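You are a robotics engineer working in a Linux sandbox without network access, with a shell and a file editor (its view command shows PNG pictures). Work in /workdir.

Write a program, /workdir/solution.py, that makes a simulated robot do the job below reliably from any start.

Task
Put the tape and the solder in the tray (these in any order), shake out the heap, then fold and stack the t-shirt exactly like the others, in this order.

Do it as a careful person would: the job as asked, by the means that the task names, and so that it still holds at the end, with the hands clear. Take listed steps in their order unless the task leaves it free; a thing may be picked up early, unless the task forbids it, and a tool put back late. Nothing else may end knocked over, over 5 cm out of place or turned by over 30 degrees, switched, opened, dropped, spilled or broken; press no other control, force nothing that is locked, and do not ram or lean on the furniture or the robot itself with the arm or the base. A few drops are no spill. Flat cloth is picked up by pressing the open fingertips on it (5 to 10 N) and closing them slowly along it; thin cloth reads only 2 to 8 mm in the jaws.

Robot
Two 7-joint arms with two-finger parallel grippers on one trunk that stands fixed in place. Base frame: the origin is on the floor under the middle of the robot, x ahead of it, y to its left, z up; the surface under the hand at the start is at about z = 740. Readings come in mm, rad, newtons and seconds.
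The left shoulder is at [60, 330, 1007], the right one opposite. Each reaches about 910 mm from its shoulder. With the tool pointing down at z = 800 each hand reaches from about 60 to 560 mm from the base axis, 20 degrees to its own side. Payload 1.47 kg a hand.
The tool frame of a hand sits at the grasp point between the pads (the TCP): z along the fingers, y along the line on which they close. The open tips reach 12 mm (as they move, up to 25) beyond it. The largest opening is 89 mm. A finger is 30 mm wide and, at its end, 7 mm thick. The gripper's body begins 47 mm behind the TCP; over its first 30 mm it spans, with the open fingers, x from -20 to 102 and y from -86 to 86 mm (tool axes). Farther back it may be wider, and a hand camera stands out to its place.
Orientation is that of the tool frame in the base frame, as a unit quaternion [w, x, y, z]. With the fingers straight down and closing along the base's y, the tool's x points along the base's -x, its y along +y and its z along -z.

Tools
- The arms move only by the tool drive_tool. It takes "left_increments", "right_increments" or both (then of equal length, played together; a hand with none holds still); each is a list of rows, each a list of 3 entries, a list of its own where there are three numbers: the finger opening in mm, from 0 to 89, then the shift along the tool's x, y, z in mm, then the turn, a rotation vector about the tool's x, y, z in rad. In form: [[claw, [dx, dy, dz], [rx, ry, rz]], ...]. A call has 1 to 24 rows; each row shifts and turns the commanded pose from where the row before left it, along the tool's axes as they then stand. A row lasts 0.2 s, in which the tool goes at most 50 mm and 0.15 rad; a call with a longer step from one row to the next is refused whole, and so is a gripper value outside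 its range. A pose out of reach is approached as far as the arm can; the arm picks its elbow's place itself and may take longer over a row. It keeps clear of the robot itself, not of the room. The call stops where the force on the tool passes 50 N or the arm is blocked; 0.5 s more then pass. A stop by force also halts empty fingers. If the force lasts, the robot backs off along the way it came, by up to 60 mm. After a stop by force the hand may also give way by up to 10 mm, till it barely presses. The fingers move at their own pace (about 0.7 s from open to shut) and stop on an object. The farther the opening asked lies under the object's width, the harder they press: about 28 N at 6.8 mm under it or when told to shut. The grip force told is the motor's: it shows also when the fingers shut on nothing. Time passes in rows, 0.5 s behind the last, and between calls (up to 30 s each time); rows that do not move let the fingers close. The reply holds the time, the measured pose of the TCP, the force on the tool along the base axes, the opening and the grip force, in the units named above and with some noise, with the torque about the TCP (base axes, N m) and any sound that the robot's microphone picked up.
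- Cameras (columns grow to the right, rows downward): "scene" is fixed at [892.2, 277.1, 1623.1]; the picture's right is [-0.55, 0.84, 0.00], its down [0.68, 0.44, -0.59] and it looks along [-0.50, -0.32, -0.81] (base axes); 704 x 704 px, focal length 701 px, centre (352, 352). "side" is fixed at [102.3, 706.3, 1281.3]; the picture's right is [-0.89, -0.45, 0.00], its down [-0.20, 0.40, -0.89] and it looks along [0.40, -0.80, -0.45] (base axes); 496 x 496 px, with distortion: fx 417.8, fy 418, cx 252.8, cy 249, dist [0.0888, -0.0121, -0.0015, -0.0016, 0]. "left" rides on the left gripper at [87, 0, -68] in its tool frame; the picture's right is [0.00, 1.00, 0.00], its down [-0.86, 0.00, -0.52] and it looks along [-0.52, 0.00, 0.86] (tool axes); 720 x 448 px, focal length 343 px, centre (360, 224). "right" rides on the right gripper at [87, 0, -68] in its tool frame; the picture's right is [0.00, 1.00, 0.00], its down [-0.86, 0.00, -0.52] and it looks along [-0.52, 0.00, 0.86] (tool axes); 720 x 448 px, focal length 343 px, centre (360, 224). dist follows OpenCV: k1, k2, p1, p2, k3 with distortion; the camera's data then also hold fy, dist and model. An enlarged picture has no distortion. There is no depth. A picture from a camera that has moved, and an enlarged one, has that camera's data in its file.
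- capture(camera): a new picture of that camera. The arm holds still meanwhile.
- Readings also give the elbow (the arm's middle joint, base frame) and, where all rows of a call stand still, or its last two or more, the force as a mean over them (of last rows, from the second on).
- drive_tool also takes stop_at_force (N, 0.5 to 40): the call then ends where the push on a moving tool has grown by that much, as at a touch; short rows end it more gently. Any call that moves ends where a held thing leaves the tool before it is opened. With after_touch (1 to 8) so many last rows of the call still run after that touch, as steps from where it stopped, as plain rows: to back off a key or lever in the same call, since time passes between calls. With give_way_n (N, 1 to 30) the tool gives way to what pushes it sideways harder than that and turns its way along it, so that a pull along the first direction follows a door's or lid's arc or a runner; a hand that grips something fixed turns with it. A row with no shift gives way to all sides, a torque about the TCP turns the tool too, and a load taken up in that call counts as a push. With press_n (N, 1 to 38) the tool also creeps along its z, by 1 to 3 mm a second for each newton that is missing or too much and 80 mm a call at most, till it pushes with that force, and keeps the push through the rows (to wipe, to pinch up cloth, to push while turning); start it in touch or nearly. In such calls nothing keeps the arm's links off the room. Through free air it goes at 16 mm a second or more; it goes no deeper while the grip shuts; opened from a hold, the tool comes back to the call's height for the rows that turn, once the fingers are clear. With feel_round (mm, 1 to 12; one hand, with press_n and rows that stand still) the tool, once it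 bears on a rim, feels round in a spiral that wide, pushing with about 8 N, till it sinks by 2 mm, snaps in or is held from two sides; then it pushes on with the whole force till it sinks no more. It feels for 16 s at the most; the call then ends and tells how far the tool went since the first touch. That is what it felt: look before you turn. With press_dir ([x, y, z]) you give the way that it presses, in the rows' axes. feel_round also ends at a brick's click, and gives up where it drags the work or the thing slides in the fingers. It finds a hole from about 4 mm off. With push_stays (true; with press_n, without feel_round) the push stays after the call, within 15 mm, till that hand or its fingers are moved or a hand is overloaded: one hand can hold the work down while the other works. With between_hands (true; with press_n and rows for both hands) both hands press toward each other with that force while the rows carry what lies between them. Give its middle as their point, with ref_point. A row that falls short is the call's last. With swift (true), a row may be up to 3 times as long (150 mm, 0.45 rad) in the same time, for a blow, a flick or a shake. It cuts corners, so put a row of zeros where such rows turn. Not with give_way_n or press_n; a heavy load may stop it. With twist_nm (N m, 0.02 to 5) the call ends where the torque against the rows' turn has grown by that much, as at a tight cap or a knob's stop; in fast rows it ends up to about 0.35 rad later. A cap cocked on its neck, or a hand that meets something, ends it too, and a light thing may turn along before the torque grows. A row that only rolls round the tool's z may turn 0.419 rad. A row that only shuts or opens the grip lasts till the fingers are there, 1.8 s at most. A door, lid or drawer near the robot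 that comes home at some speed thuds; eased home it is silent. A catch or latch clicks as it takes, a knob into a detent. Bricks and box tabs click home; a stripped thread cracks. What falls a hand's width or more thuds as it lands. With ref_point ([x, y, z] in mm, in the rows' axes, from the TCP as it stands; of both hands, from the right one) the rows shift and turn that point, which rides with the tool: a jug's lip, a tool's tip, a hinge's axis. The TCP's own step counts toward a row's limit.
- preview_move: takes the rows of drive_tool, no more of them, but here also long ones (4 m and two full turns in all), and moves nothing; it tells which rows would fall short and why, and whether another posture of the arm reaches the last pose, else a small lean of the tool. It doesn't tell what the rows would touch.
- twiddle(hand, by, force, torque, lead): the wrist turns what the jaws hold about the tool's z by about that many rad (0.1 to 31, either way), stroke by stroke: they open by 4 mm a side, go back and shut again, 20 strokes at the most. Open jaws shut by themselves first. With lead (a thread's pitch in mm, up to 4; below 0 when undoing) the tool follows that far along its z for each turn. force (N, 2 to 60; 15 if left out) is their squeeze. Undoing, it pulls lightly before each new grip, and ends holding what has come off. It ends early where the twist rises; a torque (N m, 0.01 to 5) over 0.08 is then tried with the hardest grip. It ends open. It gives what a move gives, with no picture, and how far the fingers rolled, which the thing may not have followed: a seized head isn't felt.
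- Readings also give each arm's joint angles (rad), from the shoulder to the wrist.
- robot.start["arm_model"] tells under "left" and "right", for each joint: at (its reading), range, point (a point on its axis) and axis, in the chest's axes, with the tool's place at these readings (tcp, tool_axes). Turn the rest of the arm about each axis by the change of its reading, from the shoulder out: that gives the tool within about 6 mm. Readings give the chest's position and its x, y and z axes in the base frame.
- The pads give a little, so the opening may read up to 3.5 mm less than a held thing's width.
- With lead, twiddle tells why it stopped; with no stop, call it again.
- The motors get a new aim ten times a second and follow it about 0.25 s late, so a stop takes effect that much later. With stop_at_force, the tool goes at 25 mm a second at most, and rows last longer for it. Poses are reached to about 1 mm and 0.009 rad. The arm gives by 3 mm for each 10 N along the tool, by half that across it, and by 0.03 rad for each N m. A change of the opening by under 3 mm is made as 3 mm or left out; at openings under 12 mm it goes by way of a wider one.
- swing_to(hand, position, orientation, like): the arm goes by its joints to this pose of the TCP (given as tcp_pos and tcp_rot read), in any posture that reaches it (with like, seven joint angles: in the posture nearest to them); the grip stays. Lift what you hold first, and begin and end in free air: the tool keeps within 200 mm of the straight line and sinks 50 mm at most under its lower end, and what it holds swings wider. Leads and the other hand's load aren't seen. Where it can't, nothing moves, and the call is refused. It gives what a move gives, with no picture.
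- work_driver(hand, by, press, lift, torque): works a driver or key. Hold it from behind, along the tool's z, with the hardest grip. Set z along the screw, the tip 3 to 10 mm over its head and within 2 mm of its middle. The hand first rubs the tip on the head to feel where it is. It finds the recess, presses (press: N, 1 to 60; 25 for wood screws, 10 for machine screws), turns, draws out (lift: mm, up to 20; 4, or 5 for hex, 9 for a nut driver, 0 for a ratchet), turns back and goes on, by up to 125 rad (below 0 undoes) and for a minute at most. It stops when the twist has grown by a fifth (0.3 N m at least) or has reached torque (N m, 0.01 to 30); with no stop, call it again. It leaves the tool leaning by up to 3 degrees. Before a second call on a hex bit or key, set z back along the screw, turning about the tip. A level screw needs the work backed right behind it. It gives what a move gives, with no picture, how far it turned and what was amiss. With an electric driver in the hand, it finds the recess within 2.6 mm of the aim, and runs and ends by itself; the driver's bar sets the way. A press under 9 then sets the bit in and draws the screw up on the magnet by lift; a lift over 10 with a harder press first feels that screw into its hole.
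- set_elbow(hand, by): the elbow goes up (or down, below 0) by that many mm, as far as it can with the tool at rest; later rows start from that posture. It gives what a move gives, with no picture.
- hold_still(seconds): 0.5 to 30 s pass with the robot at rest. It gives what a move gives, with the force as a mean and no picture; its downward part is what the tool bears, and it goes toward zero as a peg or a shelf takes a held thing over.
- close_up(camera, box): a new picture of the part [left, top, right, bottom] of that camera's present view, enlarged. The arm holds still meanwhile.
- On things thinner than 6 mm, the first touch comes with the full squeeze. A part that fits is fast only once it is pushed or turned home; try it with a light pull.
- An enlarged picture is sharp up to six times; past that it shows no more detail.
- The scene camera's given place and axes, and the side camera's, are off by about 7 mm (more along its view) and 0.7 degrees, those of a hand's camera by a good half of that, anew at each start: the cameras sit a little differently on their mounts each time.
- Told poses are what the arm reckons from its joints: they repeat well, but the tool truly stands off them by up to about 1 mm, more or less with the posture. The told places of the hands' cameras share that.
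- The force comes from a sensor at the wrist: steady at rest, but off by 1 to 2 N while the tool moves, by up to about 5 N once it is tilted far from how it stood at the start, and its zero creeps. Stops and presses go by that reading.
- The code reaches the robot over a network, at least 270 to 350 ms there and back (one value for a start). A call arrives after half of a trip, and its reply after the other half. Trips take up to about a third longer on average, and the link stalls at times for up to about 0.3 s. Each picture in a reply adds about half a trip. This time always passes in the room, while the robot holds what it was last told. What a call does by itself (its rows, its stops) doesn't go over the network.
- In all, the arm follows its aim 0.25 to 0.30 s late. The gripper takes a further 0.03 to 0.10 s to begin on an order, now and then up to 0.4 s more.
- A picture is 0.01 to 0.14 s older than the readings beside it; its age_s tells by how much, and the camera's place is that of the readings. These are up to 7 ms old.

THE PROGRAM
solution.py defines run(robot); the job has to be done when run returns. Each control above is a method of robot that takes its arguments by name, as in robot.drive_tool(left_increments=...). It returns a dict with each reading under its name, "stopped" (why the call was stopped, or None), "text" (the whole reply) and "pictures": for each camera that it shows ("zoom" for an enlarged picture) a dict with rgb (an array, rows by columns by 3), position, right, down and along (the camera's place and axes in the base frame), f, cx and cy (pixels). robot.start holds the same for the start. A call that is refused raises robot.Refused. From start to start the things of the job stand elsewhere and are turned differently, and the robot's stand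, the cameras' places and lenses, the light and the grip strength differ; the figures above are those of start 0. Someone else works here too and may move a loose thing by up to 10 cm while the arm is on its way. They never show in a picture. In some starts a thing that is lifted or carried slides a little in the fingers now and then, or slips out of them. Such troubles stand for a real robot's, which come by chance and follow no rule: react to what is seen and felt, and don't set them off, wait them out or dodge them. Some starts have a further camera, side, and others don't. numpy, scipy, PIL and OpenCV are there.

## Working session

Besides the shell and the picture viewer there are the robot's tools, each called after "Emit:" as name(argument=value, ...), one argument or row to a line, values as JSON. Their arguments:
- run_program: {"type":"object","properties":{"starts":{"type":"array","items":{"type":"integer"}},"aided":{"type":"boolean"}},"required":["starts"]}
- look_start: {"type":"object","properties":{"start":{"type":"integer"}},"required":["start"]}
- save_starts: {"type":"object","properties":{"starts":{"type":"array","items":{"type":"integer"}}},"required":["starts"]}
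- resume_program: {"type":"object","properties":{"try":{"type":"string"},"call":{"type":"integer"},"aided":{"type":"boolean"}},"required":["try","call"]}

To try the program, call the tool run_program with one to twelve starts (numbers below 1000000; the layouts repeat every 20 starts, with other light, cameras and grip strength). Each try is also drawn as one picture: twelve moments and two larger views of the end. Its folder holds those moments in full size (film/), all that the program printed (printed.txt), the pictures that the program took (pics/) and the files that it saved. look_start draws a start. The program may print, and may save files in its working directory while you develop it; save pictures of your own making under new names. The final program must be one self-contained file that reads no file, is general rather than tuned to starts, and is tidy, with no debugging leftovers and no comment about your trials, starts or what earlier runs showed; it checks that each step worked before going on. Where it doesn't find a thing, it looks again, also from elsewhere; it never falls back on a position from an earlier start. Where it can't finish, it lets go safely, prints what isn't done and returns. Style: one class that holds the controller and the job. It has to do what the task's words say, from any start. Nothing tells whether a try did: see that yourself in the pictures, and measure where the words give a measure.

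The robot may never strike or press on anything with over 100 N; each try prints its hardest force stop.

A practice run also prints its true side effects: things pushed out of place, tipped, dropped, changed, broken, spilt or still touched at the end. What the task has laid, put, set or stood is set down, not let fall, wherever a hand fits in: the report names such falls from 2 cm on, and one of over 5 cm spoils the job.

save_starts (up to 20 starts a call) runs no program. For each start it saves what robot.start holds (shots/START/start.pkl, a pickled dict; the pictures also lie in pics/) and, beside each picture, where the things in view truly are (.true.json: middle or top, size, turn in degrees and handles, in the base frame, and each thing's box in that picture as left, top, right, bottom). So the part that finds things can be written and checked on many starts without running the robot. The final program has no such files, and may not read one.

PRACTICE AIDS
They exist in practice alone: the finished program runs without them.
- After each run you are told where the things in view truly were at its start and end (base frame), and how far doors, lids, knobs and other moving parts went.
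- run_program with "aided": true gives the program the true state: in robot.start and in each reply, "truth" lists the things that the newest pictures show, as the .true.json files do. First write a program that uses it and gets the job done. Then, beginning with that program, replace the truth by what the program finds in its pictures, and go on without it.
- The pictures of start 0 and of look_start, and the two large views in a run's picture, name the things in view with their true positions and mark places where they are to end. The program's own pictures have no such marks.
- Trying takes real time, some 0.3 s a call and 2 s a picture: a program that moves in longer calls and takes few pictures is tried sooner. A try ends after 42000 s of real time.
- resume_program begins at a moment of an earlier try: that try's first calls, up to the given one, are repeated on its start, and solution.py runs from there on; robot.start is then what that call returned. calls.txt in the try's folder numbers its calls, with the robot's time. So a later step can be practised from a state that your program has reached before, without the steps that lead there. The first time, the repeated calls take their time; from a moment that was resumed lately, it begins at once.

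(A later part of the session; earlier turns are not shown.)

View /workdir/view/s.png

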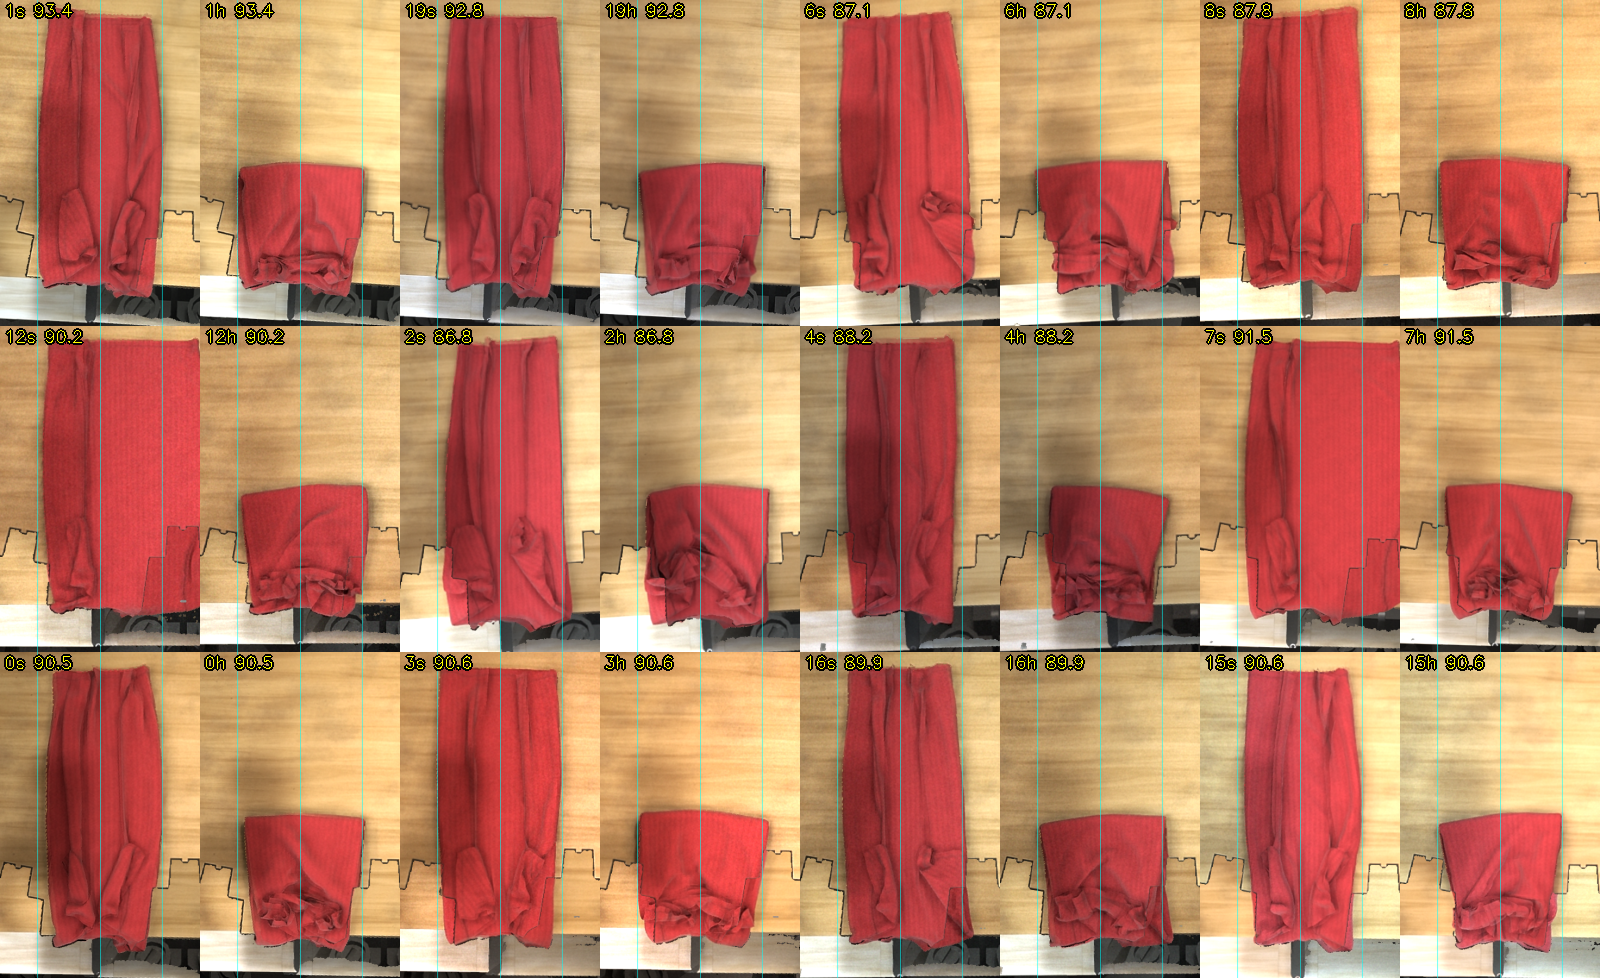

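```bash
cd /workdir; wc -l dev/job.py dev/devjob.py solution.py; cat solution.py; cat dev/devjob.py; sed -n 1,420p dev/job.py
```

```text
  982 dev/job.py
   54 dev/devjob.py
    7 solution.py
 1043 total
import sys; sys.path.insert(0,'/workdir/dev')
from devjob import *
def run(robot):
    j=Dev(robot); j.cap=700; log('start',time.strftime('%H:%M:%S'))
    try: j.run()
    except Capped: log('## capped')
    j.picture('scene'); log('end',time.strftime('%H:%M:%S'))
import sys,time,pickle,builtins,os
sys.path.insert(0,'/workdir/dev')
import job
from job import *
import show
def log(*a):
    with open('log.txt','a') as f: builtins.print(*a,file=f)
def say(*a): builtins.print(*a); log('##',*a)
job.print=say
def I(v): return np.round(np.asarray(v,float)).astype(int).tolist()
class Dev(Job):
    def __init__(s,robot,load=None):
        super().__init__(robot); s.t0=s.t=time.time(); s.n=0; s.k=0; s.truth=robot.start.get('truth')
        if load:
            s.__dict__.update(pickle.load(open(f'/workdir/runs/{load}/state.pkl','rb'))); s.save()
            for h in HANDS: s.claw[h]=0 if s.width(h)<12 else s.width(h)
    def save(s): pickle.dump({k:getattr(s,k) for k in ('pile','pile_home','tray_home','wood')},open('state.pkl','wb'))
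    def call(s,control,**a):
        r=super().call(control,**a); t=time.time(); s.n+=1; s.truth=r.get('truth') or s.truth
        who=[f.function for f in __import__('inspect').stack()[1:7] if f.function not in('drive','go','move','call','<genexpr>','<listcomp>')][:2]
        if 'left_tcp_pos' in r:
            hands=[h for h in HANDS if h+'_increments' in a or a.get('hand')==h] or HANDS
            extra=[l[:230] for l in r['text'].split('\n') if not l.startswith(('clock','left_','right_','chest','stopped')) and 'allow a turn' not in l]
            log(s.n,'/'.join(who[::-1]),len(a.get(hands[0]+'_increments',[])),'r%.0f(+%.0f) c%.1f'%(t-s.t0,t-s.t,r['clock']),(r['stopped'] or '')[:80],' | '.join('%s%s w%.1f F%s q%s'%(h[0],I(s.pos(h)),s.width(h),I(r[h+'_wrist_force']),np.round(r[h+'_joint angles'],1).tolist()) for h in hands).replace(', ',','),extra or '')
        else:
            log(s.n,control,a,'+%.0f'%(t-s.t))
            for x in r.get('truth') or []:
                if x['name']=='red t-shirt' and x['neck']!=getattr(s,'neck',0): s.neck=x['neck']; log('    ',{k:(I(v) if isinstance(v,list) else v) for k,v in x.items() if k in('own_corners','neck','lies_open','top_z')})
        s.t=t; return r
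    def thing(s,name): return [t for t in s.truth or [] if t['name']==name and 'centre' in t]
    def shirt_mask(s,pics):
        m,L=super().shirt_mask(pics); s.mask=m; s.im=show.rgbplan(s,pics); s.k+=1; s.shape=None; s.pts=[]; s.draw(); log('   mask',s.k,'area',m.sum()*4,'letters',L); return m,L
    def draw(s):
        if hasattr(s,'im'): cv2.imwrite('see%02d.png'%s.k,show.draw(s,s.im,s.mask,s.shape,s.pts))
    def fit_shape(s,m):
        sh,q=super().fit_shape(m); s.shape=sh; s.draw(); log('   fit',I(sh),round(q,3)); return sh,q
    def pinch(s,grips,*a,**k):
        if hasattr(s,'im'): s.pts+=[g[0] for g in grips.values()]; s.draw()
        log('   pinch',{h:(I(g[0]),I(g[1]),I(s.pinch_lean(h,*g))) for h,g in grips.items()},a[:1]); return super().pinch(grips,*a,**k)
    def tauten(s,*a,**k):
        g=super().tauten(*a,**k); log('   taut',g); return g
    def find_pile(s,*a):
        p=super().find_pile(*a); log('   pile',I(p[0]),round(p[1],1),I(p[2]),[(I(t['centre']),t.get('turn')) for t in s.truth or [] if 'folded' in t['name'] and 'centre' in t]); return p
    def side_edge(s,*a):
        e=super().side_edge(*a); log('   edge',a[2],I(e)); return e
    def flat_shape(s,m):
        r=super().flat_shape(m)
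        if r is not None: s.shape=r; s.draw(); log('   flat',np.round(r,1).tolist())
        return r
    cap=1e9
    def survey(s):
        if s.now['clock']>s.cap: raise Capped
        s.save(); return super().survey()
class Capped(Exception): pass
"""Stow the tape and the solder, shake out the t-shirt, fold it and stack it on its pile."""
import cv2
import numpy as np
from scipy import ndimage, optimize
from scipy.spatial.transform import Rotation

HANDS = ("left", "right")
SIDE = {"left": 1, "right": -1}
SHOULDER = {"left": np.array([60.0, 330.0, 1007.0]), "right": np.array([60.0, -330.0, 1007.0])}
TABLE = 740.0
NEAR_EDGE = 280.0

# Pictures are resampled onto a plan of the table, indexed [x, y].
CELL = 2.0
ORIGIN = np.array([200.0, -940.0])
PLAN = np.stack(np.meshgrid(np.arange(ORIGIN[0], 1080, CELL), np.arange(ORIGIN[1], 400, CELL), indexing="ij"), -1)

# Diameter and height of the small things, and their place in the tray: along it to the left, and across it.
SMALL = {"tape": (54.0, 19.0, (23, 0)), "solder": (40.0, 25.0, (-29, -14))}
MIDLINE = -20.0
HEM = 905.0
PILE_TOP = 779.0
TRAY_HEIGHT = 26.0
TRAY_HALFWAY = (np.array([735.0, 315.0]), 84.0)
TRAY_PARKED = (np.array([935.0, 322.0]), 85.0)

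# One half of the t-shirt's pattern: across from its middle, up from its hem.
PATTERN = {"hem": (240, 0), "armpit": (240, 392), "underarm": (285, 405), "cuff": (352, 495),
           "shoulder": (208, 603), "neck": (76, 672), "nape": (35, 652)}
FOLDED = (370.0, 284.0)
# Folds are round and take up cloth: these mirror lines, across from the middle and up from the hem, give that size.
CREASES = (133.0, 294.0)
# The least opening at which shut fingers hold cloth, and the farthest from its shoulder that a hand can pinch.
THINNEST = 0.6
REACH = 858.0


class Trouble(Exception):
    """A step did not go as planned."""


def unit(degrees):
    return np.array([np.cos(np.radians(degrees)), np.sin(np.radians(degrees))])


def heading(vector):
    return np.degrees(np.arctan2(vector[1], vector[0]))


def wrap(angle, period=360):
    return (angle + period / 2) % period - period / 2


def norm(vector):
    return np.linalg.norm(vector, axis=-1)


def at(xy, z):
    return np.array([xy[0], xy[1], z], float)


def turned(points, degrees):
    c, s = unit(degrees)
    return np.asarray(points, float) @ np.array([[c, s], [-s, c]])


def tool(azimuth, tilt=0.0):
    """Tool axes with the camera on the side of the azimuth, the fingers leaning that way from straight down."""
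    return Rotation.from_euler("ZY", [azimuth, -tilt], degrees=True).as_matrix() @ np.diag([1.0, -1.0, -1.0])


def tip_length(opening):
    """How far the fingertips reach beyond the TCP."""
    return 25.6 - 0.00265 * (opening - 19) ** 2


class Job:
    def __init__(self, robot):
        self.robot = robot
        self.now = robot.start
        self.claw = {hand: 89.0 for hand in HANDS}
        self.wood = {}
        self.pile = None
        self.pile_home = None
        self.tray_home = None

    # ---------------------------------------------------------------- moving

    def pos(self, hand):
        return np.array(self.now[hand + "_tcp_pos"], float)

    def axes(self, hand):
        w, x, y, z = self.now[hand + "_tcp_rot"]
        return Rotation.from_quat([x, y, z, w]).as_matrix()

    def width(self, hand):
        return self.now[hand + "_width"]

    def call(self, control, **arguments):
        try:
            reply = getattr(self.robot, control)(**arguments)
        except self.robot.Refused as refusal:
            raise Trouble(f"{control} was refused: {refusal}")
        if "clock" in reply and "left_tcp_pos" in reply:
            self.now = reply
        return reply

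    @staticmethod
    def stretch(hand, point, axes):
        """Distance from the shoulder to the wrist that a pose needs."""
        arm = np.asarray(point) - 247 * axes[:, 2] - SHOULDER[hand]
        along = arm @ axes[:, 2]
        return np.hypot(along, norm(arm - along * axes[:, 2]) - 76)

    @staticmethod
    def bearing(hand, point):
        return heading(np.asarray(point)[:2] - SHOULDER[hand][:2])

    def easy(self, hand, point, least=0, azimuth=None):
        """The most upright orientation in which the hand reaches a point with ease, rolled to an azimuth if given."""
        bearing = self.bearing(hand, point)
        roll = Rotation.from_euler("z", 0 if azimuth is None else bearing - azimuth, degrees=True).as_matrix()
        options = [tool(bearing, tilt) @ roll for tilt in sorted(range(least or -40, 120, 2), key=abs)]
        return min(options, key=lambda axes: max(abs(self.stretch(hand, point, axes) - 425), 185))

    def go(self, *legs, step=48.0, **options):
        """Drive through legs of {hand: (position, axes, opening)}; None keeps what is, a leg may set its own step."""
        hands = [hand for hand in HANDS if any(hand in leg for leg in legs)]
        last = {hand: (self.pos(hand), self.axes(hand), self.claw[hand]) for hand in hands}
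        way = []
        for leg in legs:
            goal = {hand: tuple(old if new is None else new for old, new in zip(last[hand], leg.get(hand, [None] * 3)))
                    for hand in hands}
            shift = {hand: np.asarray(goal[hand][0], float) - last[hand][0] for hand in hands}
            turn = {hand: Rotation.from_matrix(last[hand][1].T @ goal[hand][1]).as_rotvec() for hand in hands}
            most = 0.42 if options.get("swift") else 0.14
            count = int(np.ceil(max([1] + [max(norm(shift[hand]) / leg.get("step", step), norm(turn[hand]) / most)
                                           for hand in hands])))
            for part in np.arange(1, count + 1) / count:
                way.append({hand: (last[hand][0] + shift[hand] * part,
                                   last[hand][1] @ Rotation.from_rotvec(turn[hand] * part).as_matrix(), goal[hand][2])
                            for hand in hands})
            last = {hand: (np.asarray(goal[hand][0], float),) + goal[hand][1:] for hand in hands}
        for first in range(0, len(way), 24):
            if not self.drive(way[first:first + 24], options):
                return False
        return True

    def drive(self, way, options):
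        """Play up to 24 poses in one call; False if it ended at the touch that was asked for."""
        limits = (149.0, 0.44) if options.get("swift") else (49.9, 0.149)
        rows = {}
        for hand in way[0]:
            point, axes = self.pos(hand), self.axes(hand)
            rows[hand + "_increments"] = []
            for pose in way:
                steps = [axes.T @ (pose[hand][0] - point), Rotation.from_matrix(axes.T @ pose[hand][1]).as_rotvec()]
                shift, turn = (move * min(1, limit / (norm(move) + 1e-9)) for move, limit in zip(steps, limits))
                point, axes = point + axes @ shift, axes @ Rotation.from_rotvec(turn).as_matrix()
                rows[hand + "_increments"].append([float(pose[hand][2]), shift.tolist(), turn.tolist()])
        reply = self.call("drive_tool", **rows, **options)
        stopped = reply["stopped"]
        if not stopped:
            self.claw.update({hand: pose[2] for hand, pose in way[-1].items()})
            for hand, pose in way[-1].items():
                if norm(self.pos(hand) - pose[0]) > 25:
                    raise Trouble(f"the {hand} hand fell short")
            return True
        if "stop_at_force" in options and "left the tool" not in stopped:
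            return False
        raise Trouble(stopped)

    def move(self, hand, point=None, axes=None, opening=None, **options):
        return self.go({hand: (point, axes, opening)}, **options)

    def swing(self, hand, point, azimuth, tilt):
        """Go by the joints to a pose in free air, ending with the elbow up and no joint wound up."""
        x, y, z, w = Rotation.from_matrix(tool(azimuth, tilt)).as_quat()
        like = [-SIDE[hand] * np.radians(self.bearing(hand, point)), 0.0, 0.0, 1.8, 0.0, 1.3, 0.0]
        self.call("swing_to", hand=hand, position=[float(v) for v in point], orientation=[w, x, y, z], like=like)

    # ---------------------------------------------------------------- seeing

    def picture(self, camera):
        return self.sorted_colours(self.call("capture", camera=camera)["pictures"][camera], camera)

    def sorted_colours(self, picture, camera):
        """Add to a picture which pixels show what, judging their colour against that of the table."""
        light = np.log(cv2.GaussianBlur(picture["rgb"].astype(np.float32), (0, 0), 0.8) + 6)
        colour = np.stack([light[..., 0] - light[..., 1], light[..., 2] - light[..., 1], light[..., 1]], -1)
        wood = (colour[..., 0] > 0.02) & (colour[..., 0] < 0.48) & (colour[..., 1] < -0.2) & (colour[..., 2] > 4)
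        if wood.mean() > 0.1 or camera not in self.wood:
            self.wood[camera] = np.median(colour[wood], 0)
        red, blue, bright = np.moveaxis(colour - self.wood[camera], -1, 0)
        return dict(picture, seen=np.ones_like(wood),
                    cloth=(red > 0.27) & (blue > 0.13),
                    table=(abs(red) < 0.27) & (abs(blue) < 0.16) & (bright > -1.3),
                    tape=(red < -0.3) & (blue > 0.65) & (bright > -1.3),
                    tray=(red < -0.5) & (blue < 0.3),
                    solder=(abs(red + 0.17) < 0.14) & (blue > 0.15) & (blue < 0.6) & (bright > -0.9),
                    letters=(red < 0.2) & (blue > 0.16) & (bright > -0.25))

    @staticmethod
    def plan(picture, layer, z):
        """One layer of a picture, laid onto the plan at the height z."""
        ray = np.dstack([PLAN, np.full(PLAN.shape[:2], z)]) - np.array(picture["position"])
        depth = np.maximum(ray @ np.array(picture["along"]), 1e-3)
        column, row = (np.clip(picture["f"] * (ray @ np.array(picture[axis])) / depth + picture[centre] - 0.5, -9, 9999)
                       for axis, centre in (("right", "cx"), ("down", "cy")))
        return cv2.remap(picture[layer].astype(np.float32), column.astype(np.float32), row.astype(np.float32),
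                         cv2.INTER_LINEAR)

    @staticmethod
    def blobs(mask, most):
        """The connected parts of a mask, the largest first."""
        _, labels, stats, _ = cv2.connectedComponentsWithStats(mask.astype(np.uint8))
        return [labels == label for label in 1 + np.argsort(-stats[1:, cv2.CC_STAT_AREA])[:most]]

    @staticmethod
    def outline(mask):
        contour = max(cv2.findContours(mask.astype(np.uint8), cv2.RETR_EXTERNAL, cv2.CHAIN_APPROX_NONE)[0], key=len)
        return ORIGIN + contour[:, 0, ::-1] * CELL

    def spot_small(self, picture, name):
        """Where the tape or the solder stands in a picture, or None."""
        diameter, height, _ = SMALL[name]
        z = TABLE + height * (0.6 if name == "tape" else 1)
        ground = self.plan(picture, "table", z) + self.plan(picture, "tray", z)
        for blob in self.blobs(self.plan(picture, name, z) > 0.5, 12):
            if not 0.25 < blob.sum() * CELL ** 2 / diameter ** 2 < 1.6:
                continue
            if name == "tape":
                centre, radius = cv2.minEnclosingCircle(self.outline(blob).astype(np.float32))
            else:
                depth = ndimage.distance_transform_edt(ndimage.binary_fill_holes(blob)) * CELL
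                centre, radius = PLAN[depth > depth.max() - 2].mean(0), depth.max()
            around = abs(norm(PLAN - centre) - diameter / 2 - 12) < 5
            if 0.7 < 2 * radius / diameter < 1.4 and ground[around].mean() > 0.5 and centre[0] > NEAR_EDGE:
                return np.array(centre)
        return None

    def spot_tray(self, picture):
        """The tray's middle and the heading of its long side (to the left) in a picture, or None."""
        for blob in self.blobs(self.plan(picture, "tray", TABLE + TRAY_HEIGHT - 2) > 0.5, 1):
            centre, size, angle = cv2.minAreaRect(self.outline(blob).astype(np.float32))
            whole = self.plan(picture, "seen", TABLE + TRAY_HEIGHT - 2)[ndimage.binary_dilation(blob)].all()
            if whole and 108 < min(size) and max(size) < 160:
                return np.array(centre), 90 + wrap(angle, 90)
        return None

    def search(self, hand, spot, what, places):
        """Look from the present pose, then from the given places, until the spotter finds its thing."""
        for place in [None] + list(places):
            if place is not None:
                self.go({hand: (at(self.pos(hand), max(self.pos(hand)[2], 980)), None, None)},
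                        {hand: (place, tool(self.bearing(hand, place), 25), 89)})
            found = spot(self.picture(hand))
            if found is not None:
                return found
        raise Trouble(f"the {what} was not found")

    # ---------------------------------------------------------------- tape, solder and tray

    def find_tray(self):
        """Find the tray with the left hand's camera, which ends up right above it."""
        places = ([750, 290, 1080], [420, 120, 1080], [480, -100, 1080])
        centre, _ = self.search("left", self.spot_tray, "tray", places)
        azimuth = self.bearing("left", centre)
        point = at(np.minimum(centre - unit(azimuth) * 60, [880, 295]), 960)
        self.move("left", point, self.easy("left", point, 30), 89)
        return self.search("left", self.spot_tray, "tray", places)

    def stow(self, name):
        """Bring the tape or the solder into the tray, until it is seen there."""
        diameter, height, offset = SMALL[name]
        places = ([420, -450, 1100], [420, 0, 1100], [680, -250, 1100], [330, -250, 1100])
        for _ in range(6):
            self.move("right", [400, -200, 1120], tool(10, 25), 89)
            thing = self.search("right", lambda picture: self.spot_small(picture, name), name, places)
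            tray, along = self.search("right", self.spot_tray, "tray", places[1:] + places[:1])
            if np.all(abs(turned(thing - tray, -along)) < np.array([66, 61]) - diameter / 2):
                return
            try:
                self.carry(name, thing, tray, along)
            except Trouble as trouble:
                print(f"{name}: {trouble}")
            self.move("right", at(self.pos("right"), 960), opening=min(89, self.width("right") + 10))
        raise Trouble(f"the {name} is not in the tray")

    def carry(self, name, thing, tray, along):
        diameter, height, offset = SMALL[name]
        axes = tool(along)
        self.move("right", at(tray + unit(along) * 10, 940), axes, 89)
        tray, along = self.spot_tray(self.picture("right")) or (tray, along)
        for _ in range(4):
            self.go({"right": (at(thing - unit(along) * 45, 930), axes, 89)}, {"right": (at(thing, 830), axes, 89)})
            seen = self.spot_small(self.picture("right"), name)
            if seen is None:
                raise Trouble("it is no longer there")
            thing, moved = seen, norm(seen - thing)
            if moved < 15:
                break
        low = TABLE + tip_length(diameter) + 3
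        self.move("right", at(thing, TABLE + height + 28), axes, diameter + 24)
        if not self.move("right", at(thing, low), step=10, stop_at_force=6):
            raise Trouble("the fingers met something")
        self.move("right", opening=diameter - 8)
        if self.width("right") < diameter - 6:
            raise Trouble("the grip is empty")
        goal = tray + turned(offset, along)
        over = low + TRAY_HEIGHT + 21
        self.go({"right": (at(thing, over), None, None)}, {"right": (at(goal, over), tool(along), None)})
        self.move("right", at(goal, low + 2), step=10, stop_at_force=3)
        if self.pos("right")[2] > low + 19:
            self.go({"right": (at(goal, over), None, None)}, {"right": (at(tray - unit(along) * 130, over), None, None)})
            self.move("right", at(self.pos("right"), low), step=10, stop_at_force=3)
        self.move("right", opening=diameter + 9)

    def slide_tray(self, goal, goal_along):
        """Slide the tray by its right wall, with a new grip halfway, until it is seen at the goal."""
        halfway = TRAY_HALFWAY[0][0]
        for corner in (36, 42) * 4:
            tray, along = self.find_tray()
            if norm(tray - goal) < 15 and abs(along - goal_along) < 10:
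                return
            end, end_along = TRAY_HALFWAY if (tray[0] - halfway) * np.sign(halfway - goal[0]) > 40 else (goal, goal_along)
            tilt = 40 if max(tray[0], end[0]) > 800 else 0

            def hold(middle, angle, lift=0):
                return at(middle + turned([-63, corner], angle), TABLE + 35 + lift), tool(angle - 90, tilt)

            try:
                self.go({"left": hold(tray, along, 70) + (28,)}, {"left": hold(tray, along, 30) + (28,)})
                if not self.move("left", *hold(tray, along), step=10, stop_at_force=6):
                    raise Trouble("the fingers met something")
                self.move("left", opening=0)
                if self.width("left") < 1:
                    raise Trouble("the grip is empty")
                self.move("left", *hold(end, end_along), step=30)
            except Trouble as trouble:
                print(f"tray: {trouble}")
            self.go({"left": (None, None, 20)}, {"left": (self.pos("left") - self.axes("left")[:, 2] * 90, None, None)})
        raise Trouble("the tray could not be moved")

    # ---------------------------------------------------------------- the shape of the shirt

    def shirt_mask(self, pictures):
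        """The loose shirt on the plan, and how much of its print shows (mm2)."""
        votes = np.zeros(PLAN.shape[:2])
        letters = np.zeros(PLAN.shape[:2], bool)
        for picture in pictures:
            eye = np.array(picture["position"])
            weight = 1 / (1 + (norm(PLAN - eye[:2]) / (eye[2] - TABLE)) ** 2) ** 3
            cloth, table, tray, white = (self.plan(picture, layer, TABLE + 4)
                                         for layer in ("cloth", "table", "tray", "letters"))
            if self.pile is not None:
                shadow = self.pile_shadow(eye)
                cloth, white, table = cloth * ~shadow, white * ~shadow, table + 0.01 * shadow
            votes += weight * (cloth - table - tray)
            letters |= white > 0.5
        unknown = (abs(votes) < 1e-5) & (PLAN[..., 0] > NEAR_EDGE) & (PLAN[..., 1] < 375)
        gap, nearest = ndimage.distance_transform_edt(unknown, return_indices=True)
        mask = ndimage.binary_opening((votes[tuple(nearest)] > 0) & (gap * CELL < 25), iterations=2)
        for blob in self.blobs(ndimage.binary_closing(mask, iterations=2), 1):
            blob = ndimage.binary_fill_holes(blob)
            return blob, (letters & ndimage.binary_erosion(blob, iterations=5)).sum() * CELL ** 2
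        raise Trouble("the shirt was not found")

    def pile_shadow(self, eye):
        """The part of the plan that the pile covers, seen from a camera."""
        centre, angle, size = self.pile
        corners = centre + turned(np.array([[1, 1], [1, -1], [-1, -1], [-1, 1]]) * (size / 2 + 12), angle)
        corners = np.vstack([corners, eye[:2] + (corners - eye[:2]) * (eye[2] - TABLE) / (eye[2] - TABLE - 45)])
        hull = cv2.convexHull(np.round((corners - ORIGIN) / CELL)[:, ::-1].astype(np.int32))
        return cv2.fillConvexPoly(np.zeros(PLAN.shape[:2], np.uint8), hull, 1) > 0

    @staticmethod
    def placed(points, shape):
        """Where points of the pattern lie for a shape: x, y, heading, and a crease's heading and distance."""
        points = np.asarray(points, float) - [0, 350]
        beyond = np.maximum(points @ unit(shape[3]) - shape[4], 0)
        return turned(points - 2 * beyond[..., None] * unit(shape[3]), shape[2]) + shape[:2]

    @staticmethod
    def on_shirt(points, shape):
        """How far points lie across from the middle and up from the hem of a flat shape."""
        return np.moveaxis(turned(points - shape[:2], -shape[2]) + [0, 350], -1, 0)

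    def layers(self, shape, corner, cell, size):
        """How many plies (0 to 2) of a shape lie over each cell of a raster."""
        half = np.array(list(PATTERN.values()), float)
        ring = np.vstack([half, half[::-1] * [-1, 1], half[:1]])
        beyond = (ring - [0, 350]) @ unit(shape[3]) - shape[4]
        plies = np.zeros(size, np.uint8)
        for side in (beyond, -beyond):
            part = []
            for k in range(len(ring) - 1):
                if side[k] > 0:
                    part.append(ring[k])
                if side[k] * side[k + 1] < 0:
                    part.append(ring[k] + (ring[k + 1] - ring[k]) * side[k] / (side[k] - side[k + 1]))
            if part:
                pixels = np.round((self.placed(part, shape) - corner)[:, ::-1] / cell * 16).astype(np.int32)
                plies += cv2.fillPoly(np.zeros(size, np.uint8), [pixels], 1, shift=4)
        return plies

    def fit_shape(self, mask):
        """The pattern, creased once at the most, that best matches a mask, and how well (0 to 1)."""
        coarse = mask[::3, ::3]
        cell = 3 * CELL
        seen = (PLAN[::3, ::3, 0] > NEAR_EDGE) | coarse

        def rings(image):
            centre = np.array(ndimage.center_of_mass(image))
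            polar = cv2.warpPolar(image.astype(np.float32), (28, 72), tuple(centre[::-1]), 560 / cell,
                                  cv2.INTER_LINEAR + cv2.WARP_FILL_OUTLIERS)
            return centre * cell, polar * np.sqrt(np.arange(28) + 0.5)

        def misfit(shape):
            model = (self.layers(shape, ORIGIN, cell, coarse.shape) > 0) & seen
```

```bash
cd /workdir; sed -n 420,700p dev/job.py
```

```text
            model = (self.layers(shape, ORIGIN, cell, coarse.shape) > 0) & seen
            return 1 - (model & coarse).sum() / (model | coarse).sum()

        middle, target = rings(coarse)
        guesses = []
        for crease in [(0, 600)] + [(angle, far) for angle in np.arange(0.1, 360, 10) for far in range(10, 330, 28)]:
            centre, polar = rings(self.layers(np.array([0, 0, 0, *crease]), np.full(2, -600), cell, (200, 200)) > 0)
            match = np.fft.irfft((np.fft.rfft(polar, axis=0) * np.fft.rfft(target, axis=0).conj()).sum(1))
            angle = 5 * np.argmax(match)
            place = ORIGIN + middle - turned(centre - 600, angle)
            guesses.append(((polar ** 2).sum() - 2 * match.max(), np.array([*place, angle, *crease])))
        flat = guesses[0][1]
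        guesses = [flat] + [shape for _, shape in sorted(guesses, key=lambda guess: guess[0])[:12]]
        fits = [optimize.minimize(misfit, shape, method="Nelder-Mead", options={
            "initial_simplex": shape + np.vstack([np.zeros(5), np.diag([15, 15, 4, 6, 20])]), "maxfev": 220})
            for shape in guesses]
        best = min(fits[1:], key=lambda fit: fit.fun)
        best = fits[0] if fits[0].fun < best.fun + 0.015 else best
        return best.x, 1 - best.fun

    def tip_near(self, mask, point, outward, radius=70):
        """The corner of a mask near a point that juts out most in a direction."""
        edge = self.outline(mask)
        edge = edge[norm(edge - point) < max(radius, norm(edge - point).min() + 20)]
        return edge[np.argmax(edge @ unit(outward))]

    def tips(self, mask):
        """All the corners that jut out of a mask."""
        edge = self.outline(mask)
        disc = cv2.getStructuringElement(cv2.MORPH_ELLIPSE, (45, 45))
        fill = cv2.filter2D(mask.astype(np.float32), -1, disc / disc.sum(), borderType=cv2.BORDER_CONSTANT)
        fill = fill[tuple(((edge - ORIGIN) / CELL).astype(int).T)]
        return edge[(fill == ndimage.minimum_filter1d(fill, 51, mode="wrap")) & (fill < max(0.42, fill.min() + 0.05))]

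    @staticmethod
    def inside(mask, tip, inset):
        """The point that lies some way into the cloth from a corner, and the heading of that way."""
        cloth = PLAN[mask]
        into = heading(cloth[norm(cloth - tip) < 45].mean(0) - tip)
        return tip + unit(into) * inset, into

    def sleeve_ends(self, mask, shape):
        """The tips of those sleeves of a shape that lie out in the open, with no other cloth over or under them."""
        flat = self.layers(np.array([0, 0, 0, 0, 900]), np.full(2, -420), 14, (60, 60))
        pattern = np.argwhere(flat) * 14 + [-420, -70]
        lying, tips, ends = self.placed(pattern, shape), self.tips(mask), []
        for side in (1, -1):
            cuff = np.array(PATTERN["cuff"]) * [side, 1]
            off = norm(tips - self.placed(cuff, shape))
            tip = tips[np.argmin(off)]
            if off.min() < 95 and np.all(norm(pattern[norm(lying - tip) < 22] - cuff) < 190):
                ends.append(tip)
        return ends

    def survey(self):
        """Raise both empty hands over the table and see how the shirt lies."""
        views = {"left": ([440, 150, 1290], -10, 38), "right": ([440, -210, 1290], 0, 38)}
        self.go({hand: (point, tool(*lean), 0) for hand, (point, *lean) in views.items()}, step=90, swift=True)
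        for hand in HANDS:
            if np.any(abs(np.array(self.now[hand + "_joint angles"])[[0, 4, 5, 6]] - [0, 0, 1.3, 0]) > 1):
                self.swing(hand, *views[hand])
        self.call("hold_still", seconds=0.5)
        return self.shirt_mask([self.picture(hand) for hand in HANDS])

    def find_pile(self, z=PILE_TOP - 10):
        """Measure the pile from above, at the height of its outline: middle, heading of the collar, length and width."""
        around = np.array([530, -670]) if self.pile is None else self.pile[0]
        for offset in ([-45, 0, 1210], [-120, 0, 1280], [-45, 0, 1300], [-140, 150, 1280]):
            self.move("right", at(around, 0) + offset, tool(0, 32), 89, step=90, swift=True)
            mask = self.plan(self.picture("right"), "cloth", z) > 0.5
            for blob in self.blobs(ndimage.binary_opening(mask, iterations=3), 3):
                blob = ndimage.binary_fill_holes(blob)
                centre, size, angle = cv2.minAreaRect(self.outline(blob).astype(np.float32))
                if (260 < min(size) < 350 and 340 < max(size) < 440 and blob.sum() * CELL ** 2 > 0.78 * np.prod(size)
                        and norm(centre - around) < 220):
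                    self.pile = (np.array(centre), wrap(angle, 90), np.array([max(size), min(size)]))
                    return self.pile
        raise Trouble("the pile was not found")

    # ---------------------------------------------------------------- handling cloth

    def pinch_lean(self, hand, point, along):
        """Azimuth and tilt that reach a point on the table with the fingers closing most nearly across a heading."""
        bearing = self.bearing(hand, point)
        least = 0 if SIDE[hand] * point[1] > -60 or point[0] > 520 else 30 if SIDE[hand] * point[1] > -200 else 35
        options = [(bearing + turn, tilt) for tilt in range(least, 60, 5) for turn in range(-150, 151, 5)
                   if abs(turn) <= (45 if least else 90 if tilt else 150)
                   and self.stretch(hand, *self.touching(point, bearing + turn, tilt, 40)[:2]) < 634]
        if not options:
            raise Trouble(f"the {hand} hand cannot reach the cloth")
        return min(options, key=lambda lean: abs(wrap(lean[0] - along, 180)) + 0.05 * abs(wrap(lean[0] - along))
                   + lean[1] + 0.02 * abs(lean[0] - bearing))

    @staticmethod
    def touching(point, azimuth, tilt, opening, lift=0.0):
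        """The pose in which the fingertips stand on a point of the table, or some way above it."""
        length, (cosine, sine) = tip_length(opening), unit(tilt)
        back = (length + 0.4 * max(lift - 30, 0)) * sine - 10 * min(1, tilt / 15)
        return at(point - unit(azimuth) * back, TABLE + lift + length * cosine + 15 * sine), tool(azimuth, tilt), opening

    def pinch(self, grips, opening=50, lift=0.0, drift=None, before=(), over=110):
        """Pinch up the cloth at {hand: (point, heading of the fingers' broad side)}.

        A hand with a drift moves that way as it shuts, so that its finger on that side leaves the cloth where it is."""
        leans = {hand: self.pinch_lean(hand, *grip) for hand, grip in grips.items()}

        def leg(width, above):
            return {hand: self.touching(grips[hand][0] + (drift or {}).get(hand, 0) * (opening - width) / 2,
                                        *leans[hand], width, lift + above) for hand in grips}

        approach = [*before, dict(leg(opening, over), step=90)]
        if len(grips) == 2:
            self.go(*approach, swift=True)
            for hand in HANDS:
                if abs(self.now[hand + "_joint angles"][0]) > 1.9:
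                    self.move(hand, leg(opening, 260)[hand][0])
                    self.swing(hand, self.pos(hand), *leans[hand])
            approach = approach[-1:]
        for deeper in (0, 2):
            self.go(*approach, dict(leg(opening, 12), step=40), *(leg(opening * part, -deeper) for part in (1, 0.5, 0)),
                    swift=True)
            grips = {hand: grip for hand, grip in grips.items() if self.width(hand) < THINNEST}
            if not grips:
                return
            approach = [leg(0, 25)] + [leg(opening, 25)] * 3
        self.check_hold(*grips)

    def check_hold(self, *hands):
        for hand in hands:
            if self.width(hand) < THINNEST:
                raise Trouble(f"the {hand} hand holds no cloth")

    @staticmethod
    def in_reach(hand, point):
        """A point on the table, brought straight toward the robot if the hand cannot pinch that far out."""
        ahead = np.sqrt(max(REACH ** 2 - (point[1] - SHOULDER[hand][1]) ** 2, 0))
        return np.array([min(point[0], SHOULDER[hand][0] + ahead), point[1]])

    def let_go(self, *hands, sweep=(0, 0)):
        """Open and rise; a sweep of the opening fingers wipes the pinched ridge flat."""
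        ends = {hand: self.pos(hand) + at(sweep, 4) for hand in hands}
        self.go({hand: (self.pos(hand) + [0, 0, 4], None, 30) for hand in hands},
                {hand: (ends[hand] + [0, 0, 4], None, 30) for hand in hands} | {"step": 20},
                {hand: (ends[hand] + [0, 0, 50] - self.axes(hand)[:, 2] * 50, None, 40) for hand in hands})

    def set_down(self):
        """After trouble: bring what is still held down onto the table, and let go there."""
        holding = [hand for hand in HANDS if self.claw[hand] == 0 and THINNEST <= self.width(hand) < 14]
        for hand in HANDS:
            if hand not in holding:
                self.go({hand: (self.pos(hand) + [0, 0, 30], None, 40)})
                if holding and max(self.pos(other)[2] for other in holding) > 830:
                    self.go({hand: ([420, 420 * SIDE[hand], 1150], tool(0, 30), None)}, step=90, swift=True)
        if holding:
            middle = np.mean([self.pos(hand) for hand in holding], 0)
            if middle[2] > 830 or middle[0] < NEAR_EDGE + 60:
                places = [{hand: self.pos(hand) - middle + [x, -60, z] for hand in holding}
                          for x, z in ((430, max(middle[2], 1150)), (560, 950), (680, TABLE + 45))]
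                self.go(*({hand: (point, self.easy(hand, point), None) for hand, point in place.items()}
                          for place in places), step=60, swift=True)
            self.let_go(*holding)

    def both(self, left, right, least=0, **extra):
        return dict(left=(left, self.easy("left", left, least), None),
                    right=(right, self.easy("right", right, least), None), **extra)

    @staticmethod
    def shakes(points, count):
        """Legs that jerk the hands down from their points and up again."""
        return [dict({hand: (np.asarray(point) - [0, 0, drop], None, None) for hand, point in points.items()}, step=140)
                for drop in (110, 0) * count]

    def tauten(self, most):
        """Draw the hands apart until the cloth between them is taut; gives their distance."""
        left, right = self.pos("left"), self.pos("right")
        apart = (left - right) / norm(left - right) * most / 2
        self.go({"left": (left + apart, None, None), "right": (right - apart, None, None)}, step=6, stop_at_force=2.5)
        self.check_hold(*HANDS)
        return norm(self.pos("left") - self.pos("right"))

    def between(self, start, end, count, least=0):
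        """Legs that take both hands from one pair of points to another."""
        start, end = np.array(start, float), np.array(end, float)
        return [self.both(*(start + (end - start) * part), least) for part in np.arange(1, count + 1) / count]

    # ---------------------------------------------------------------- shaking out

    def loose_corners(self, mask, sleeves):
        """Corners to hang the shirt by, the best first: free sleeves, then what juts out of a heap or lies nearest."""
        tips, edge, shoulder = self.tips(mask), self.outline(mask), SHOULDER["right"][:2]
        heaped = mask.sum() * CELL ** 2 < 100000
        tips = tips[np.argsort(-norm(tips - PLAN[mask].mean(0)) if heaped else tips[:, 0])]
        corners = []
        for tip in [*sorted(sleeves, key=lambda sleeve: sleeve[0]), *tips]:
            if (norm(tip - shoulder) < 810 and tip[0] > NEAR_EDGE + 5 and tip[1] < 365
                    and all(norm(tip - other) > 60 for other in corners)):
                corners.append(tip)
        edge = edge[edge[:, 0] > NEAR_EDGE + 20]
        return corners + [edge[np.argmin(norm(edge - shoulder))]] * 2

    def shake_loose(self, mask, tip):
        """Hang the shirt by a corner, take its lowest corner too, shake it and lay it down between them."""
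        point, into = self.inside(mask, tip, 20)
        bearing = self.bearing("right", point)
        self.move("left", [420, 400, 1150], tool(0, 30), 60, step=90, swift=True)
        self.pinch({"right": (point, bearing + wrap(into - bearing, 180))}, 60)
        start, top, low = self.pos("right") + [0, 0, 150], np.array([480, 0, 1580]), np.array([480, -440, 940])
        side = np.array([450, 170, 1530])
        rise = [start + (top - start) * part for part in (0, 0.33, 0.66, 1)]
        fall = [side + (low - side) * part for part in (0, 0.33, 0.66, 1)]
        self.go(*({"right": (point, self.easy("right", point), None), "step": 80} for point in rise),
                *self.shakes({"right": top}, 3), swift=True)
        self.check_hold("right")
        self.go(*({"right": (point, self.easy("right", point, 20), None), "step": 55} for point in fall),
                {"left": ([480, 170, 1120], tool(-25, 32), 60), "step": 90}, swift=True)
        mask, _ = self.shirt_mask([self.picture("left")])
        edge = self.outline(mask)
        tip = edge[np.argmax(edge[:, 1])]
        length = norm(tip - low[:2]) + low[2] - TABLE
        self.pinch({"left": self.inside(mask, tip, 16)}, 44)
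        half = np.array([0, np.clip(length - 170, 300, 640) / 2, 0])
        middle = np.array([480, -110, 1230])
        self.go(*self.between([self.pos(hand) for hand in HANDS], [middle + half, middle - half], 2), step=80, swift=True)
        half[1] = self.tauten(260) / 2 - 8
        near, far = np.array([330, -110, 1190]), np.array([760, -110, TABLE + 38])
        self.go(self.both(middle + half, middle - half), *self.shakes({"left": middle + half, "right": middle - half}, 2),
                self.both(near + half, near - half),
                *self.between([near + half, near - half], [far + half, far - half], 3), step=60, swift=True)
        self.let_go(*HANDS)

    def pinch_pair(self, points, opening=40):
        """Pinch two points, the first with the left hand, closing along the line between them."""
        along = heading(points[0] - points[1]) - 90
        self.pinch({hand: (point, along) for hand, point in zip(HANDS, points)}, opening, -1)

    def span(self):
        """Middle, heading and half length of the line from the right hand to the left, and how each is turned to it."""
        left, right = (self.pos(hand) for hand in HANDS)
        across = 90 + wrap(heading(left - right) - 90)
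        twists = {hand: wrap(heading(self.axes(hand)[:, 1]) + 180 - across) for hand in HANDS}
        return (left + right) / 2, across, norm(left - right) / 2, twists

    def pair(self, middle, across, radius, twists, **extra):
        """A leg that has the hands on both sides of a middle, turned along with the line between them."""
        points = {hand: np.asarray(middle) + at(unit(across) * radius * SIDE[hand], 0) for hand in HANDS}
        return dict({hand: (point, self.easy(hand, point, 0, across - 90 + twists[hand]), None)
                     for hand, point in points.items()}, **extra)

    def hoist(self, top, goal, reach):
        """Legs that lift what both hands hold to a top, turning the line between them to a heading."""
        start, across, radius, twists = self.span()
        return [self.pair(start + (top - start) * part, goal + (across - goal) * rest,
                          reach + (radius - 8 - reach) * rest ** 2, twists)
                for part, rest in ((0.1, 1), (0.3, 0.75), (0.5, 0.5), (0.75, 0.25), (1, 0))]

    def change_hands(self, radius):
        """Set the two corners down one behind the other, and take each with the other hand."""
        _, across, _, twists = self.span()
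        near = 1 if across > 90 else -1
        goal = 90 + 90 * near
        end, top = np.array([545, 0, TABLE + 34]), np.array([-55, 190 * near, 480])
        self.go(*self.hoist(end + top, goal - 20 * near, 175),
                *(self.pair(end + top * [part, part, part ** 2], goal - 20 * near * part ** 2,
                            radius + (175 - radius) * part, twists) for part in (0.66, 0.33, 0)), step=70, swift=True)
        self.check_hold(*HANDS)
        points = [self.pos(hand)[:2] + self.axes(hand)[:2, 2] * 20 + [0, 8 * near] for hand in HANDS[::-1]]
        self.let_go(*HANDS)
        self.go({hand: (self.pos(hand) + [0, 170 * SIDE[hand], 20], None, None) for hand in HANDS},
                {hand: (at(point + [0, 170 * SIDE[hand]], 880), tool(0, 10), None) for hand, point in zip(HANDS, points)},
                step=100, swift=True)
        self.pinch_pair(points, 50)

    def take_sleeves(self, points):
        """Take both sleeves, the first with the left hand; where the arms would cross, by a change of hands."""
        if points[0][1] - points[1][1] > -60 and all(
                norm(point - SHOULDER[hand][:2]) < REACH for hand, point in zip(HANDS, points)):
            self.pinch_pair(points, 44)
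        else:
            self.pinch_pair(points[::-1], 44)
            self.change_hands(225)
```

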